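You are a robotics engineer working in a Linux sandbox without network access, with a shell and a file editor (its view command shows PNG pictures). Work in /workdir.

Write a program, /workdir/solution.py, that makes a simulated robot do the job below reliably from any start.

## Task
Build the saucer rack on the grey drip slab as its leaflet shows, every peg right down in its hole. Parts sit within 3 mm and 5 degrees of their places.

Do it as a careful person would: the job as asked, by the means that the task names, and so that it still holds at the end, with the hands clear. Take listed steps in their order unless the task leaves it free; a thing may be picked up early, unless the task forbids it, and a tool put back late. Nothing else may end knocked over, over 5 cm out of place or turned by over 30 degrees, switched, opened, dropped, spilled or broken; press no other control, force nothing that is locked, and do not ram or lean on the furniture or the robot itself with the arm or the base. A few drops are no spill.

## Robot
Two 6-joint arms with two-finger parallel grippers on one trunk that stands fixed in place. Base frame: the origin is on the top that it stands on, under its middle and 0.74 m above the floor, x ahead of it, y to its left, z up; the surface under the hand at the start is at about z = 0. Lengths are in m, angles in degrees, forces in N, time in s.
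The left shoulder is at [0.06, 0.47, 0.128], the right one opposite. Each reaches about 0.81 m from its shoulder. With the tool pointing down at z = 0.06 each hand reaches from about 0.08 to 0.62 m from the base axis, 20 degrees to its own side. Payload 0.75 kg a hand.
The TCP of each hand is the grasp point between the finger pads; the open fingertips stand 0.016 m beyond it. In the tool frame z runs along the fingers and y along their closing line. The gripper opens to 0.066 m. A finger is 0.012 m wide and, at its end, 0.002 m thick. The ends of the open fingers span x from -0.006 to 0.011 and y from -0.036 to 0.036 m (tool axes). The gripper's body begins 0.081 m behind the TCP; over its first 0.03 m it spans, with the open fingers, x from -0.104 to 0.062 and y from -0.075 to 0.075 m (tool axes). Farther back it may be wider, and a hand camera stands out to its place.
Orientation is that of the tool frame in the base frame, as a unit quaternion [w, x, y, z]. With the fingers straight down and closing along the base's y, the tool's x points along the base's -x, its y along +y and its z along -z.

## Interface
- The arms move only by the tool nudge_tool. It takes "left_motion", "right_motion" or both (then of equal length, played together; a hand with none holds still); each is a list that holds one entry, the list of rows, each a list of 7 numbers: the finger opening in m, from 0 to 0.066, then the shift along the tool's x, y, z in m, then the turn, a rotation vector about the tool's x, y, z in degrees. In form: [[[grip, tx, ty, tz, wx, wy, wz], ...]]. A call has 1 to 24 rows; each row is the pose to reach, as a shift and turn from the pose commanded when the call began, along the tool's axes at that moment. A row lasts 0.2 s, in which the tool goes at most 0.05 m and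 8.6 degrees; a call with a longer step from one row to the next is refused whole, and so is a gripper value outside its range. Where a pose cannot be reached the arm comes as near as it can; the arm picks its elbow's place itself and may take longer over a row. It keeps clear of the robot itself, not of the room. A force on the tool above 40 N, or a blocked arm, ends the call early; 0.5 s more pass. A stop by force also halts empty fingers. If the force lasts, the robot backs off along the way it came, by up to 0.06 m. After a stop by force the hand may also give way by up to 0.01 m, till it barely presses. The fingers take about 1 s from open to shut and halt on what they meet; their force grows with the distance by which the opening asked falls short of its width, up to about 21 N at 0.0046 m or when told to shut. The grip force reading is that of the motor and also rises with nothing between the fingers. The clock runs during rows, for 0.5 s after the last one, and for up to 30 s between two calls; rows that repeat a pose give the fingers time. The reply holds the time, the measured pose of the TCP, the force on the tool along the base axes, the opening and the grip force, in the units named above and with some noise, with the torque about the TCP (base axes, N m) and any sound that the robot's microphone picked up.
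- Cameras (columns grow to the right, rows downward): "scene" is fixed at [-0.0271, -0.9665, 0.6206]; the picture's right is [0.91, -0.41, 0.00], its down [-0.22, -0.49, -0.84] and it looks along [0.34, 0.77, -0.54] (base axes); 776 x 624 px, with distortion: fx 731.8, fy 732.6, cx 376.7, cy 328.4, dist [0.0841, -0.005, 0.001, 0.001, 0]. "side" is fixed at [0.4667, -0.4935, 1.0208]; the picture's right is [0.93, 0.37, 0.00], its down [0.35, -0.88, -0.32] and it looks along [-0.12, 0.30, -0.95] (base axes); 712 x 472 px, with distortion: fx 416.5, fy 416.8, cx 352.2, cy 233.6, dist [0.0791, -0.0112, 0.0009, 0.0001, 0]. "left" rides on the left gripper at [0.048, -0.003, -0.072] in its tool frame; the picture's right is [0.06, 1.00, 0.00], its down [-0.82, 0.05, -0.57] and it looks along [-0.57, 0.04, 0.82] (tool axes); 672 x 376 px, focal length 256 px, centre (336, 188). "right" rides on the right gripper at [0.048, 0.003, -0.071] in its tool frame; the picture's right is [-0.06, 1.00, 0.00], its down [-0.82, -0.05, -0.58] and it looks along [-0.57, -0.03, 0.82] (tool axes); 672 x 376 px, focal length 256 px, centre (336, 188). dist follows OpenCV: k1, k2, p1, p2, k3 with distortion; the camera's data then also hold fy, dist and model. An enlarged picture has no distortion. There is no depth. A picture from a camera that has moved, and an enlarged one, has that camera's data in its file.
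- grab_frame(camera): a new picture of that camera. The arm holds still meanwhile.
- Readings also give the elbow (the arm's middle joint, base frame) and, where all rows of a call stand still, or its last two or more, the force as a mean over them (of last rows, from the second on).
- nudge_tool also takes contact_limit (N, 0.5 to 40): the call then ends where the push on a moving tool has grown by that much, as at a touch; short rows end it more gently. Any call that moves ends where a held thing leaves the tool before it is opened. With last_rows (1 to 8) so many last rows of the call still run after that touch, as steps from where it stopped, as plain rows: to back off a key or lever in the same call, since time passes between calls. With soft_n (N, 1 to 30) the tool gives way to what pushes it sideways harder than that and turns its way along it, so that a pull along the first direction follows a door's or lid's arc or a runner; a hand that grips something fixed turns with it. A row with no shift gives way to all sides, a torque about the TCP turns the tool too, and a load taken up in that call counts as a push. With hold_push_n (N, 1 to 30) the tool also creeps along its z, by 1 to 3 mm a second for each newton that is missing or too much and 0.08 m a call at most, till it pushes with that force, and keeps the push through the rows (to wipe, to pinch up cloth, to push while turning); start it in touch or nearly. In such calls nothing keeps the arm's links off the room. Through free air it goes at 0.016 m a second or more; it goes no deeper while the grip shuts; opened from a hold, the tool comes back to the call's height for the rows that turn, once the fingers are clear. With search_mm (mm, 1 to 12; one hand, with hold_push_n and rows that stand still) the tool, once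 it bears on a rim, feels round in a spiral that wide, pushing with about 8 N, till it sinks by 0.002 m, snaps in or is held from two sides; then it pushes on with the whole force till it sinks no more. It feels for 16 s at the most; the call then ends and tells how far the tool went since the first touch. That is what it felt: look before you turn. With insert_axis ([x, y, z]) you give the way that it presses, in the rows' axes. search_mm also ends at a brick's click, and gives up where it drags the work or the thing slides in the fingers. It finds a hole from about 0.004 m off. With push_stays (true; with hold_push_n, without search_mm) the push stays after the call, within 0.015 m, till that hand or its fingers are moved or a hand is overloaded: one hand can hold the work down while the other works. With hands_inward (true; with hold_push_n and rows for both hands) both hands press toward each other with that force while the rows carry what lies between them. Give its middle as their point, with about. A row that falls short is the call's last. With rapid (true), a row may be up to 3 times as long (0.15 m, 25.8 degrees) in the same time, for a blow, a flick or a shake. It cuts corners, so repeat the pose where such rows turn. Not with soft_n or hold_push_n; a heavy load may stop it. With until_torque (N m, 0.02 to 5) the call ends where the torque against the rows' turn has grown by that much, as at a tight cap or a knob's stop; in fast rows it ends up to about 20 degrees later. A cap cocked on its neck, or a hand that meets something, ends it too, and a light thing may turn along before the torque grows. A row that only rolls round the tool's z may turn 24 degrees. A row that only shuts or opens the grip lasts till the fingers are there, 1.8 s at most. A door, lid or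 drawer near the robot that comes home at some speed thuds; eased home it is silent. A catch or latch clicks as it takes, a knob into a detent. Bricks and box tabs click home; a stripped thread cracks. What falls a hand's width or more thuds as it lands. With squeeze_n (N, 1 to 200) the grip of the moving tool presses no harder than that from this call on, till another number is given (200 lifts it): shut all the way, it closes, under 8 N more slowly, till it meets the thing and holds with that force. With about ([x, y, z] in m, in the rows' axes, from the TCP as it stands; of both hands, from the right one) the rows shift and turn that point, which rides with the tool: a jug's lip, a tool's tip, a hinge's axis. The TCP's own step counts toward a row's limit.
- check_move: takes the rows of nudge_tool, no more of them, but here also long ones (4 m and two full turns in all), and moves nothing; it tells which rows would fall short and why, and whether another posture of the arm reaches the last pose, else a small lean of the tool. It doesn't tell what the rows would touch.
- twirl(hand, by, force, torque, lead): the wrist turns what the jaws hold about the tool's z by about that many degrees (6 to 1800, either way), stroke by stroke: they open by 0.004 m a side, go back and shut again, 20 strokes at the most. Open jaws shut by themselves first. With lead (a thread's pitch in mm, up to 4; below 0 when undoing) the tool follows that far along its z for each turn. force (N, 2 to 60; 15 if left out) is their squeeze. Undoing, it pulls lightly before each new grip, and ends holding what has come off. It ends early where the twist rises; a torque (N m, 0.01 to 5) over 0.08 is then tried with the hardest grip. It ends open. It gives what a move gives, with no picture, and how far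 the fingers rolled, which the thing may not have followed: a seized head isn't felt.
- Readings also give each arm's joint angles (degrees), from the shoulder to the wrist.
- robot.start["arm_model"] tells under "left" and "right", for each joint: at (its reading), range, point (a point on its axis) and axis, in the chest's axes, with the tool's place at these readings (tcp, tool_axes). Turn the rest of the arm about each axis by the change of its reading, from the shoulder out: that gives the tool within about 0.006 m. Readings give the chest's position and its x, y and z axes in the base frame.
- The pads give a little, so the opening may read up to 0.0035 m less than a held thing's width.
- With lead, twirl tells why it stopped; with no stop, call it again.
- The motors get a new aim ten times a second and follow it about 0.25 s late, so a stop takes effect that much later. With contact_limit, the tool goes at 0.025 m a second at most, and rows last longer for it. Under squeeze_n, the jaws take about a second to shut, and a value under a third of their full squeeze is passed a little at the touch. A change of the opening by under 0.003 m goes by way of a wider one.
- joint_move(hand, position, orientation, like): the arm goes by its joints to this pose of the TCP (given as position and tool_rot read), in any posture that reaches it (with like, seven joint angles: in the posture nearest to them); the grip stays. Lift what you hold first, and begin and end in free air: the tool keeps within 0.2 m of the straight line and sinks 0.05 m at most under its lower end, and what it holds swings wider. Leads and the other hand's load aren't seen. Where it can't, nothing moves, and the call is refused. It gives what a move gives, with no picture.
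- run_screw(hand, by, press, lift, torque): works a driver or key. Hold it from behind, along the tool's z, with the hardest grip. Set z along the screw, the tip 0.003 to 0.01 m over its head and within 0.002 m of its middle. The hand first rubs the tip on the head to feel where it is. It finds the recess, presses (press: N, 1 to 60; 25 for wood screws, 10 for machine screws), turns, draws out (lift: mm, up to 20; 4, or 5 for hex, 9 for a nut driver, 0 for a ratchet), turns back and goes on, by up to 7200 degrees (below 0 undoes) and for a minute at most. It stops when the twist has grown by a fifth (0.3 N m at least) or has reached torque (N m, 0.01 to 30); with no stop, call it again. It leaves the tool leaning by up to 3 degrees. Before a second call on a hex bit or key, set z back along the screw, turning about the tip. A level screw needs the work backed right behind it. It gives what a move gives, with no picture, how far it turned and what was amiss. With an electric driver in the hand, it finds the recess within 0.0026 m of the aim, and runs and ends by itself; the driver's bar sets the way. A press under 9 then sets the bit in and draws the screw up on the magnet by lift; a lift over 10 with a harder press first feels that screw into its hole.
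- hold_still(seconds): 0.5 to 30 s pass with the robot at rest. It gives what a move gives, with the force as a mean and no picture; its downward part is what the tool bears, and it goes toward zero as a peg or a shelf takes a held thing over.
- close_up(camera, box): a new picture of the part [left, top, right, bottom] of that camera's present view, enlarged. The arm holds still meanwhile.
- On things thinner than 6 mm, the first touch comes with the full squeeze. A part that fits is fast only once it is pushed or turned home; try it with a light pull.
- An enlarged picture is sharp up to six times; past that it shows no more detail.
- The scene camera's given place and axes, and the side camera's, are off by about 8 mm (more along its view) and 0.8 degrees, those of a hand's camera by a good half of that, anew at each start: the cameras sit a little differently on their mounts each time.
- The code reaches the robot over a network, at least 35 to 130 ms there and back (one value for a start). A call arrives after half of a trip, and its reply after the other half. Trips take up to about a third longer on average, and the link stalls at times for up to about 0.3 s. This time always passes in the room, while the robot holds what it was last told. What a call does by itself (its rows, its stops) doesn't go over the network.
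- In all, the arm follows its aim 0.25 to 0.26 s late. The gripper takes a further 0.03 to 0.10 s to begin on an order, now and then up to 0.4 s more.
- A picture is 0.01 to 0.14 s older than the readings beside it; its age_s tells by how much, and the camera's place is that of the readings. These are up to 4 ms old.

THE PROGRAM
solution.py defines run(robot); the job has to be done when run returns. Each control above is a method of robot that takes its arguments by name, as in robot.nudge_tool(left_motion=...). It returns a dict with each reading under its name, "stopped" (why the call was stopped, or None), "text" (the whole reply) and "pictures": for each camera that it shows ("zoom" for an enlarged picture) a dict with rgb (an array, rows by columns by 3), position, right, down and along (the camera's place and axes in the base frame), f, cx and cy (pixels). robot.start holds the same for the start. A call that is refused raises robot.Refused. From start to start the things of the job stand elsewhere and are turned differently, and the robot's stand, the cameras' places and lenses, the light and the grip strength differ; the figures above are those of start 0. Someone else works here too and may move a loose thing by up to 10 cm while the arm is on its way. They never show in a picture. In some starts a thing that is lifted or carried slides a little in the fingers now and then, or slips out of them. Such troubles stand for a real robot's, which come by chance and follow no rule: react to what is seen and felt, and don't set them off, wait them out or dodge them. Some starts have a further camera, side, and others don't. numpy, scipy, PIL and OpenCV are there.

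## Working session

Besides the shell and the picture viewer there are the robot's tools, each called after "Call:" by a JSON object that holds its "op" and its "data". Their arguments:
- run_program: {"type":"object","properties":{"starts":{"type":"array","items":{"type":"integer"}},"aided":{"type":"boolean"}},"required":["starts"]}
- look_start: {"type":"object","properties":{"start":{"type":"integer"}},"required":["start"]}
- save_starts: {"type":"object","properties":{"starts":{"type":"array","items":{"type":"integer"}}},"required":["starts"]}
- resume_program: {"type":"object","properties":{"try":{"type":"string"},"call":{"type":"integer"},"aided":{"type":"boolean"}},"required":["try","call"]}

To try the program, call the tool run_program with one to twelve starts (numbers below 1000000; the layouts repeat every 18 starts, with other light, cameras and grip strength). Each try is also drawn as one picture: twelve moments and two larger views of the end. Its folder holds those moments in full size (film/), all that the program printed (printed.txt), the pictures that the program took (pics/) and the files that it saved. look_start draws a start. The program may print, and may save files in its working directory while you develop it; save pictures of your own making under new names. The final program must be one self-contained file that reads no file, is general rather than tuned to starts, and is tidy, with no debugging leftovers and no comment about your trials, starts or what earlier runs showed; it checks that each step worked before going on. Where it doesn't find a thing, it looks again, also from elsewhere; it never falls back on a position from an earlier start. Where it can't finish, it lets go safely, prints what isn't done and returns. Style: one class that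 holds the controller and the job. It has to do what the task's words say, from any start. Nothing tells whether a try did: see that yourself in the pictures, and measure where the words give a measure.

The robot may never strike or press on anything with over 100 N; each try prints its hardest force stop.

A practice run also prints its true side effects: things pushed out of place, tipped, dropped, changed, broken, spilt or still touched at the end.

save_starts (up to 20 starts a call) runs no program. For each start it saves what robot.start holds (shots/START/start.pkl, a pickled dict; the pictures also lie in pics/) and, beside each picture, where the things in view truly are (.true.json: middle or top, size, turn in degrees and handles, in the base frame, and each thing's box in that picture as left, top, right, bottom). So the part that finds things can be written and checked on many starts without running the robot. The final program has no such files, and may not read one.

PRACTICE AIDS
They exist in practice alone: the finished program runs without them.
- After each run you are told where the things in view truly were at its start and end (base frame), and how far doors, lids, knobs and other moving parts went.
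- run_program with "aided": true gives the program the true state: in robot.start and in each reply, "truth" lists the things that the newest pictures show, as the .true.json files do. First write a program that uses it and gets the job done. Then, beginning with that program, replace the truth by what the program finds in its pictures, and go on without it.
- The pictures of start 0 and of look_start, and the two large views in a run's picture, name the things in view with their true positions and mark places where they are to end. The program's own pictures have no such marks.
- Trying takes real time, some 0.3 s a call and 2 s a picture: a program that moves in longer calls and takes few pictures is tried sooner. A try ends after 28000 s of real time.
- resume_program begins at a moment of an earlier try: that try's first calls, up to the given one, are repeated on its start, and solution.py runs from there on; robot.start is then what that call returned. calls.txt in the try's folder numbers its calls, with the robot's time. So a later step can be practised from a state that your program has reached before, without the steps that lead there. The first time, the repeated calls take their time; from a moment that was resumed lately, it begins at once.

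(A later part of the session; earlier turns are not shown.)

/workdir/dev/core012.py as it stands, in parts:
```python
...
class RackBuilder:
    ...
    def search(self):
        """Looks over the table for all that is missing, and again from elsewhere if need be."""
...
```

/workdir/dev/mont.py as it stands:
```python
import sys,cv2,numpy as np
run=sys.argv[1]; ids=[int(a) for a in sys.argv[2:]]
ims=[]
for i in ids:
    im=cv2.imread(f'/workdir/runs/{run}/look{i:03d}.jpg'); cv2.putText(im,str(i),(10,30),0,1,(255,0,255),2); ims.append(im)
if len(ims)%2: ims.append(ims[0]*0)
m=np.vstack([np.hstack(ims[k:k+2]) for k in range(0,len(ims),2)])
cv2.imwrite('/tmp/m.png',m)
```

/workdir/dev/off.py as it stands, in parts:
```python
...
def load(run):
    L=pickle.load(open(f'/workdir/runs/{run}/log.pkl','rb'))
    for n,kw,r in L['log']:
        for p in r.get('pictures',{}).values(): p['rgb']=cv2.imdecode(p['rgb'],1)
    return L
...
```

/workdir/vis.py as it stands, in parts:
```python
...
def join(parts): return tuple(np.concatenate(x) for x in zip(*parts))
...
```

```bash
cd /workdir && python3 dev/mont.py 012_start67 95 97 100 101 103 105 && cd dev && python3 - <<'E'
import pickle
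L=pickle.load(open('/workdir/runs/012_start67/log.pkl','rb'))['log']
for c in (244,252,254,259,262,265,272,300,301,365,388):
    n,kw,r=L[c-1]; T=r.get('truth') or []; T=T['things'] if isinstance(T,dict) else T
    print(c,n,[(t['name'][:6],t['centre'],t['yaw'],t['tilt']) for t in T if t['name'] in('peg holder','tall peg') or (t['name']=='short peg' and t['centre'][1]>-0.1)])
for c in range(258,266): 
    n,kw,r=L[c-1]; print(c,n,r.get('left_position'),r.get('left_joint angles'),r.get('left_wrist_force'))
E
```

```text
244 nudge_tool [('tall p', [0.429, 0.075, 0.062], 79.0, 0), ('tall p', [0.463, 0.023, 0.062], 79.0, 0), ('short ', [0.365, -0.06, 0.011], 67.0, 79), ('short ', [0.472, 0.066, 0.041], 79.0, 0), ('tall p', [0.343, 0.092, 0.062], 78.0, 0), ('tall p', [0.334, 0.049, 0.062], 78.0, 0), ('peg ho', [0.381, 0.062, 0.011], -102.0, 0)]
252 grab_frame [('tall p', [0.429, 0.075, 0.062], 79.0, 0), ('tall p', [0.463, 0.023, 0.062], 79.0, 0), ('short ', [0.365, -0.06, 0.011], 67.0, 79), ('short ', [0.472, 0.066, 0.041], 79.0, 0), ('tall p', [0.343, 0.092, 0.062], 78.0, 0), ('tall p', [0.334, 0.049, 0.062], 78.0, 0), ('peg ho', [0.381, 0.062, 0.011], -102.0, 0)]
254 grab_frame [('tall p', [0.429, 0.075, 0.062], 79.0, 0), ('tall p', [0.463, 0.023, 0.062], 79.0, 0), ('short ', [0.365, -0.06, 0.011], 67.0, 79), ('short ', [0.472, 0.066, 0.041], 79.0, 0), ('tall p', [0.343, 0.092, 0.062], 78.0, 0), ('tall p', [0.334, 0.049, 0.062], 78.0, 0), ('peg ho', [0.381, 0.062, 0.011], -102.0, 0)]
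259 grab_frame [('tall p', [0.429, 0.075, 0.062], 79.0, 0), ('tall p', [0.463, 0.023, 0.062], 79.0, 0), ('short ', [0.365, -0.06, 0.011], 67.0, 79), ('short ', [0.471, 0.066, 0.074], 79.0, 1), ('tall p', [0.343, 0.092, 0.062], 78.0, 0), ('tall p', [0.334, 0.049, 0.062], 78.0, 0), ('peg ho', [0.381, 0.062, 0.011], -102.0, 0)]
262 grab_frame [('tall p', [0.437, 0.051, 0.061], 82.0, 14), ('tall p', [0.477, 0.003, 0.061], 84.0, 14), ('short ', [0.365, -0.06, 0.011], 67.0, 79), ('short ', [0.377, 0.041, 0.1], 74.0, 4), ('tall p', [0.363, 0.042, 0.062], 85.0, 14), ('tall p', [0.345, 0.016, 0.061], 82.0, 14), ('peg ho', [0.398, 0.025, 0.011], -95.0, 0)]
265 grab_frame [('tall p', [0.437, 0.051, 0.061], 82.0, 14), ('tall p', [0.477, 0.003, 0.061], 84.0, 14), ('short ', [0.365, -0.06, 0.011], 67.0, 79), ('short ', [0.383, 0.046, 0.073], 75.0, 1), ('tall p', [0.365, 0.04, 0.061], 69.0, 17), ('tall p', [0.345, 0.016, 0.061], 82.0, 14), ('peg ho', [0.398, 0.025, 0.011], -95.0, 0)]
272 grab_frame [('tall p', [0.433, 0.046, 0.061], 85.0, 14), ('tall p', [0.475, 0.0, 0.061], 87.0, 14), ('short ', [0.365, -0.06, 0.011], 67.0, 79), ('short ', [0.379, 0.039, 0.057], 72.0, 2), ('tall p', [0.363, 0.028, 0.064], 70.0, 19), ('tall p', [0.344, 0.006, 0.061], 85.0, 14), ('peg ho', [0.396, 0.017, 0.011], -93.0, 0)]
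300 nudge_tool [('tall p', [0.433, 0.046, 0.061], 85.0, 14), ('tall p', [0.475, 0.0, 0.061], 87.0, 14), ('short ', [0.365, -0.06, 0.011], 67.0, 79), ('short ', [0.379, 0.038, 0.057], -6.0, 1), ('tall p', [0.363, 0.03, 0.063], 72.0, 18), ('tall p', [0.344, 0.006, 0.061], 85.0, 14), ('peg ho', [0.396, 0.017, 0.011], -93.0, 0)]
301 grab_frame [('tall p', [0.433, 0.046, 0.061], 85.0, 14), ('tall p', [0.475, 0.0, 0.061], 87.0, 14), ('short ', [0.365, -0.06, 0.011], 67.0, 79), ('short ', [0.379, 0.038, 0.057], -6.0, 1), ('tall p', [0.363, 0.03, 0.063], 72.0, 18), ('tall p', [0.344, 0.006, 0.061], 85.0, 14), ('peg ho', [0.396, 0.017, 0.011], -93.0, 0)]
365 hold_still [('tall p', [0.434, 0.045, 0.061], 85.0, 14), ('tall p', [0.476, -0.001, 0.061], 87.0, 14), ('short ', [0.365, -0.06, 0.011], 67.0, 79), ('short ', [0.378, 0.039, 0.097], 141.0, 2), ('tall p', [0.362, 0.031, 0.061], 72.0, 15), ('tall p', [0.344, 0.004, 0.061], 85.0, 14), ('peg ho', [0.397, 0.016, 0.011], -92.0, 0)]
388 grab_frame [('tall p', [0.434, 0.045, 0.061], 85.0, 14), ('tall p', [0.476, -0.001, 0.061], 87.0, 14), ('short ', [0.365, -0.06, 0.011], 67.0, 79), ('short ', [0.474, 0.063, 0.035], -28.0, 0), ('tall p', [0.362, 0.031, 0.061], 72.0, 15), ('tall p', [0.344, 0.004, 0.061], 85.0, 14), ('peg ho', [0.397, 0.016, 0.011], -92.0, 0)]
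258 nudge_tool [0.4701, 0.062, 0.1045] [47.3, 42.8, 0.0, 48.6, -7.3, 79.8, 38.0] [0.3, 0.8, -3.0]
259 grab_frame None None None
260 close_up None None None
261 nudge_tool [0.3767, 0.036, 0.1305] [57.5, 32.1, 0.0, 62.7, -10.0, 77.3, 48.8] [-4.1, 5.3, -1.8]
262 grab_frame None None None
263 close_up None None None
264 nudge_tool [0.3802, 0.0413, 0.1045] [57.8, 29.4, 0.0, 73.1, -13.4, 65.9, 52.1] [3.3, -3.8, 3.1]
265 grab_frame None None None
```

View /tmp/m.png

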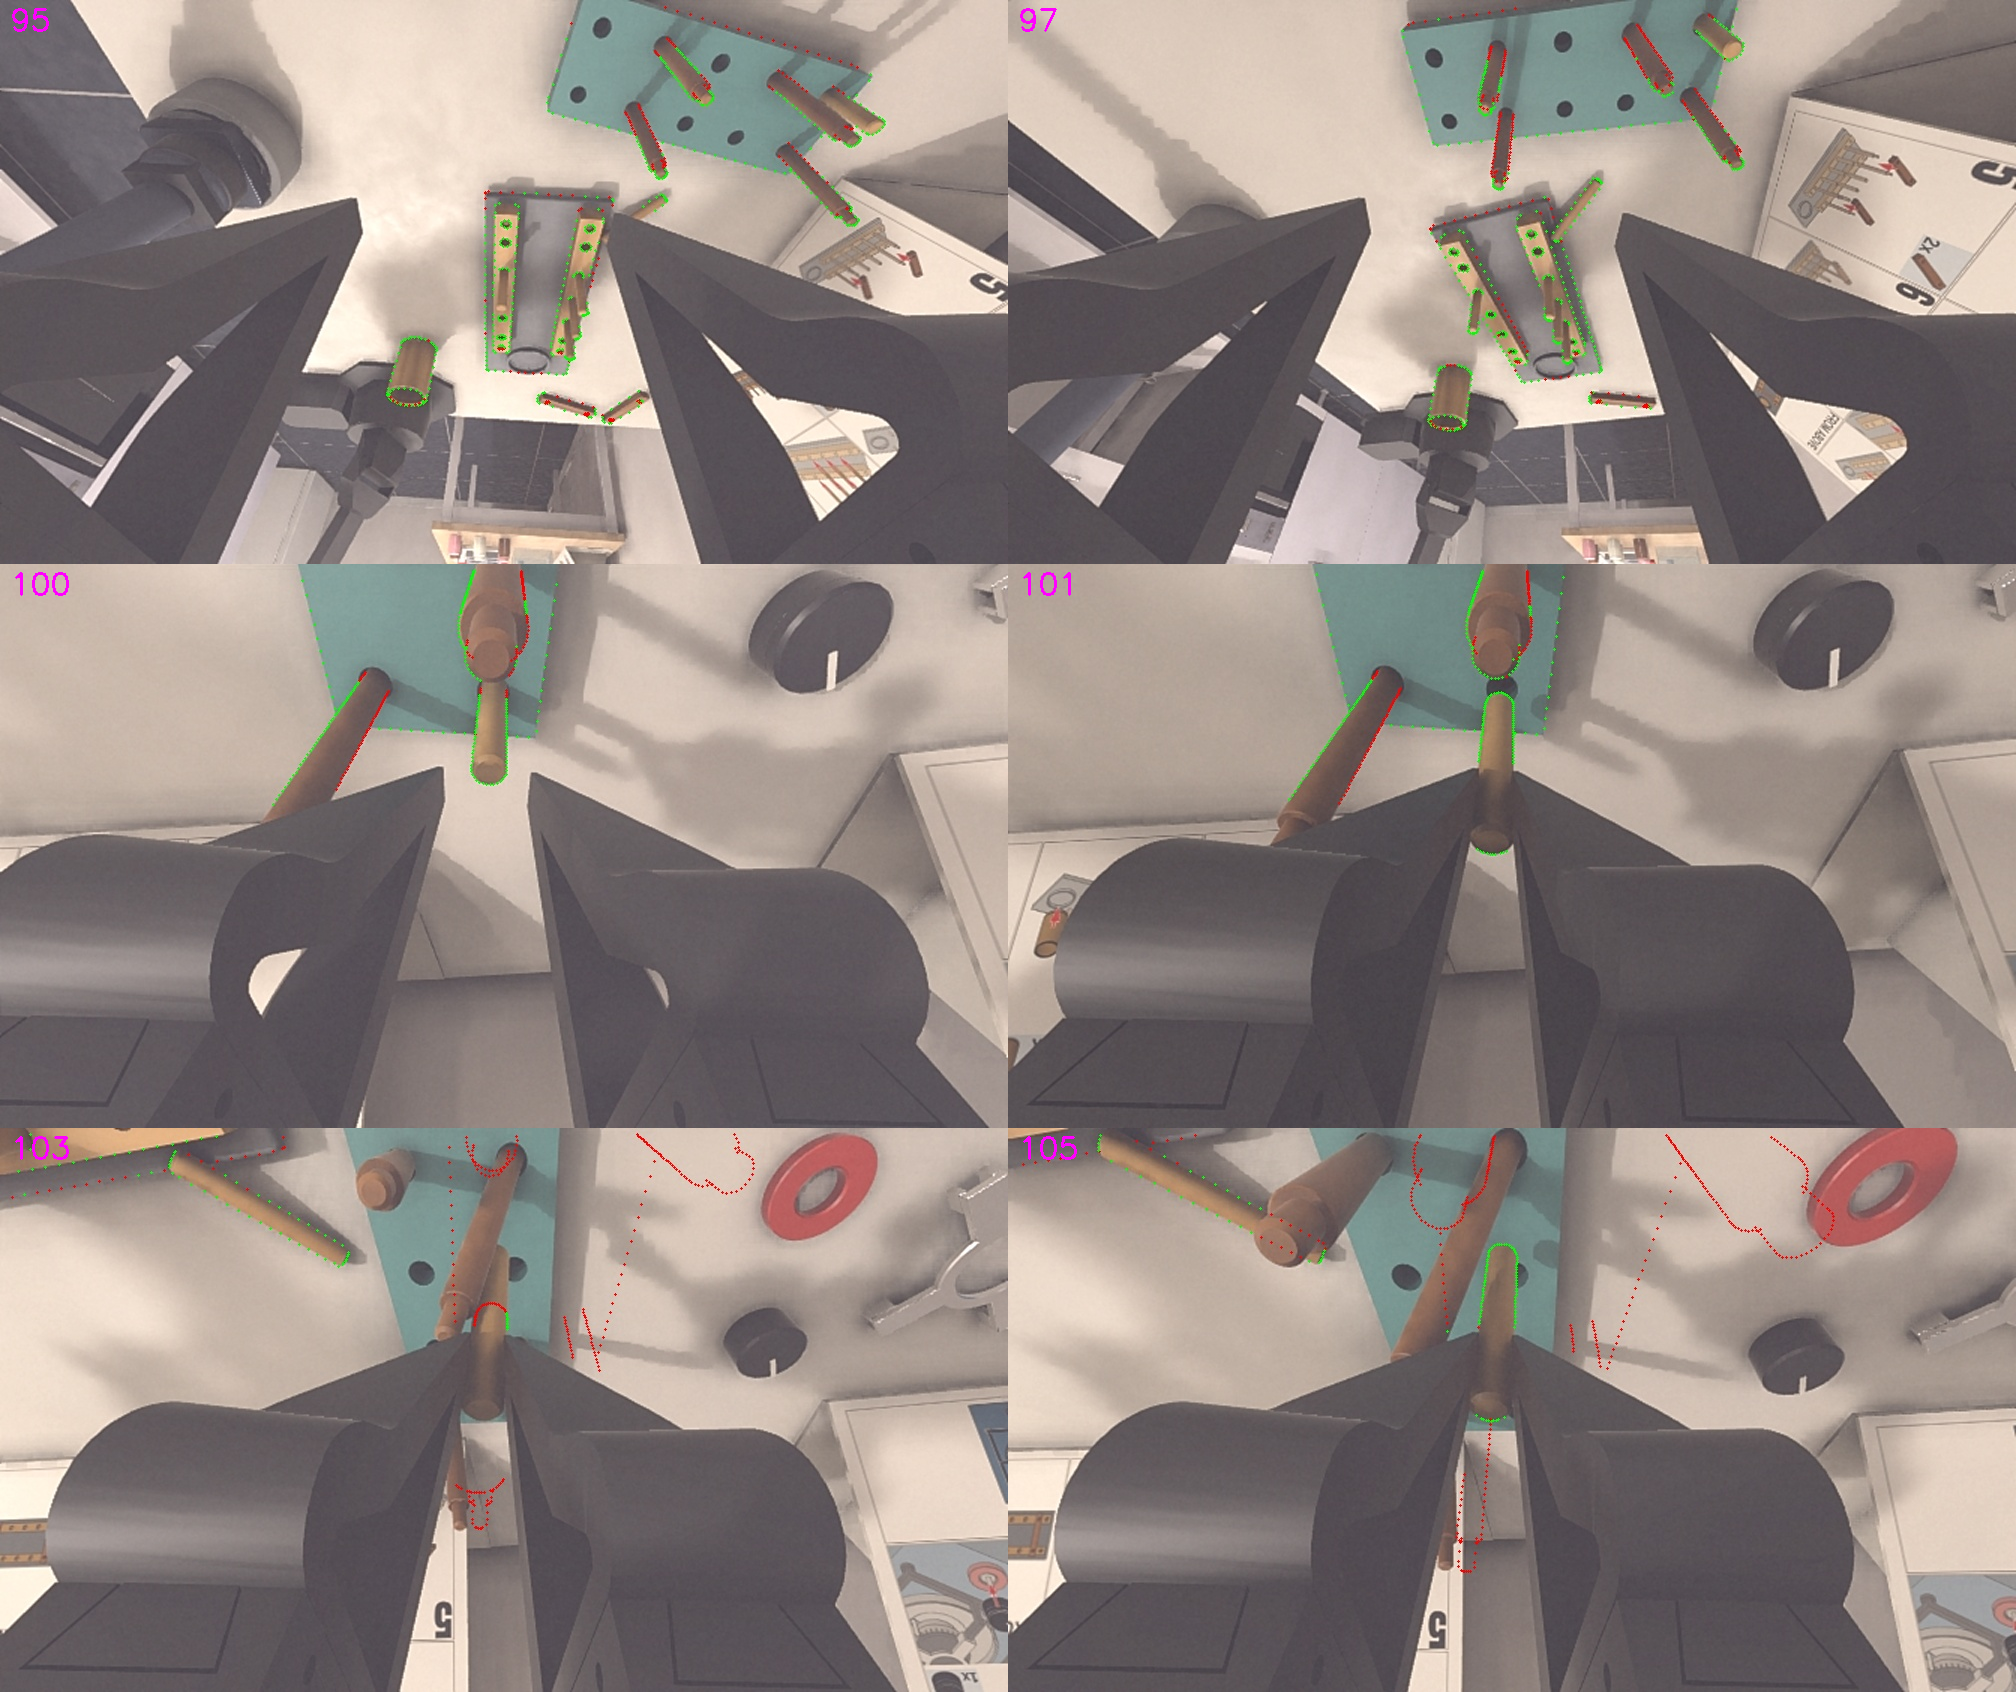

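```bash
cd /workdir/dev && cat > t2.py <<'E'
"""changes of held parts between the lift and the end of the carry, and things that moved untouched"""
import re,glob,sys,pickle,numpy as np
for f in sorted(glob.glob('/workdir/runs/0*/trace.txt')):
    if int(f.split('/')[3][:3])<9: continue
    out=[]; kind=None; stage=0; n=0
    for ln in open(f):
        m=re.search(r'PICK \w+ (.+?)#',ln)
        if m: kind=m[1]; stage=0; n+=1
        if 'PUSH' in ln: stage=9
        if 'LETTING' in ln: stage=99
        if 'left the' in ln and 'PRINT' in ln and stage<99: out.append(f'DROP {kind} t{ln.split()[0]}')
        m=re.search(r'look\d+ +HELD (\S+)/\d+ d\[(.+?)\]',ln)
        if m and stage<3 and (not out or m[0]!=last):
            d=np.array(m[2].split(),float)
            if (float(m[1])<0.6 or np.abs(d[:3]).max()>2.5 or abs(d[4])>3.5) and ln.split()[1]!=globals().get('c'): out.append(f'{kind} s{stage} t{ln.split()[0]} {m[1]} {d[[0,2,4]]}')
            if ln.split()[1]!=globals().get('c'): stage+=1
            c=ln.split()[1]
        last=None
    print(f.split('/')[3],n,'; '.join(out)[:400])
E
python3 t2.py
```

```text
009_start20 0 
009_start33 9 short peg s0 t305.4 0.73 [-5.6  1.7  5.9]; short peg s2 t313.7 0.41 [-1.1 -0.4  1.2]; short peg s0 t983.0 0.08 [ 0. -0. -0.]; short peg s1 t997.5 0.03 [-0.1 -0.4  0. ]; short peg s2 t1000.6 0.00 [ 0.  0. -0.]
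010_start38 18 short peg s1 t337.1 0.57 [ 0.3 -0.2 -0.1]
010_start41 19 rail s0 t73.8 0.44 [ 0.2 -3.1 -3. ]; rail s1 t77.7 0.41 [ 0.1 -0.7 -0.8]
010_start46 17 
010_start51 22 
011_start54 15 
011_start55 16 DROP cup t683.5
011_start57 15 
011_start58 16 
011_start60 15 
011_start62 15 
011_start63 42 DROP rail t72.2; bar s0 t664.2 1.00 [  2.1  -0.  -15.1]; bar s1 t669.7 0.05 [-0. -0.  0.]; DROP bar t844.6
011_start66 17 
012_start67 11 short peg s1 t423.0 0.33 [-0.3  0.4  0.2]
012_start68 18 
012_start70 2 
012_start71 14 
012_start79 9 rail s1 t189.4 1.00 [ 0.4 -2.8 -2.8]
012_start83 9 
```

```bash
cd /workdir && wc -l src/*.py && ls dev runs | head -100
```

```text
  736 src/a_base.py
  210 src/b_class.py
  171 src/c_see.py
  216 src/d_find.py
  161 src/e_plan.py
  282 src/f_job.py
 1776 total
dev:
ana1.py
ana2.py
ana3.py
ana4.py
ana5.py
conv1.py
conv2.py
core010.py
core011.py
core012.py
cover.py
crop1.py
det1.py
det2.py
det3.py
drop.py
e1.py
ed.py
full.py
held1.py
held2.py
held3.py
insp1.py
mont.py
off.py
plan1.py
plan2.py
rec.py
replay.py
slip1.py
sum.sh
t1.py
t2.py
tr1.py

runs:
002_start0
003_start0
004_start0
005_start11
005_start15
006_start5
006_start7
007_start2
008_start2
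009_start20
009_start33
010_start38
010_start41
010_start46
010_start51
011_start54
011_start55
011_start57
011_start58
011_start60
011_start62
011_start63
011_start66
012_start67
012_start68
012_start70
012_start71
012_start79
012_start83
```

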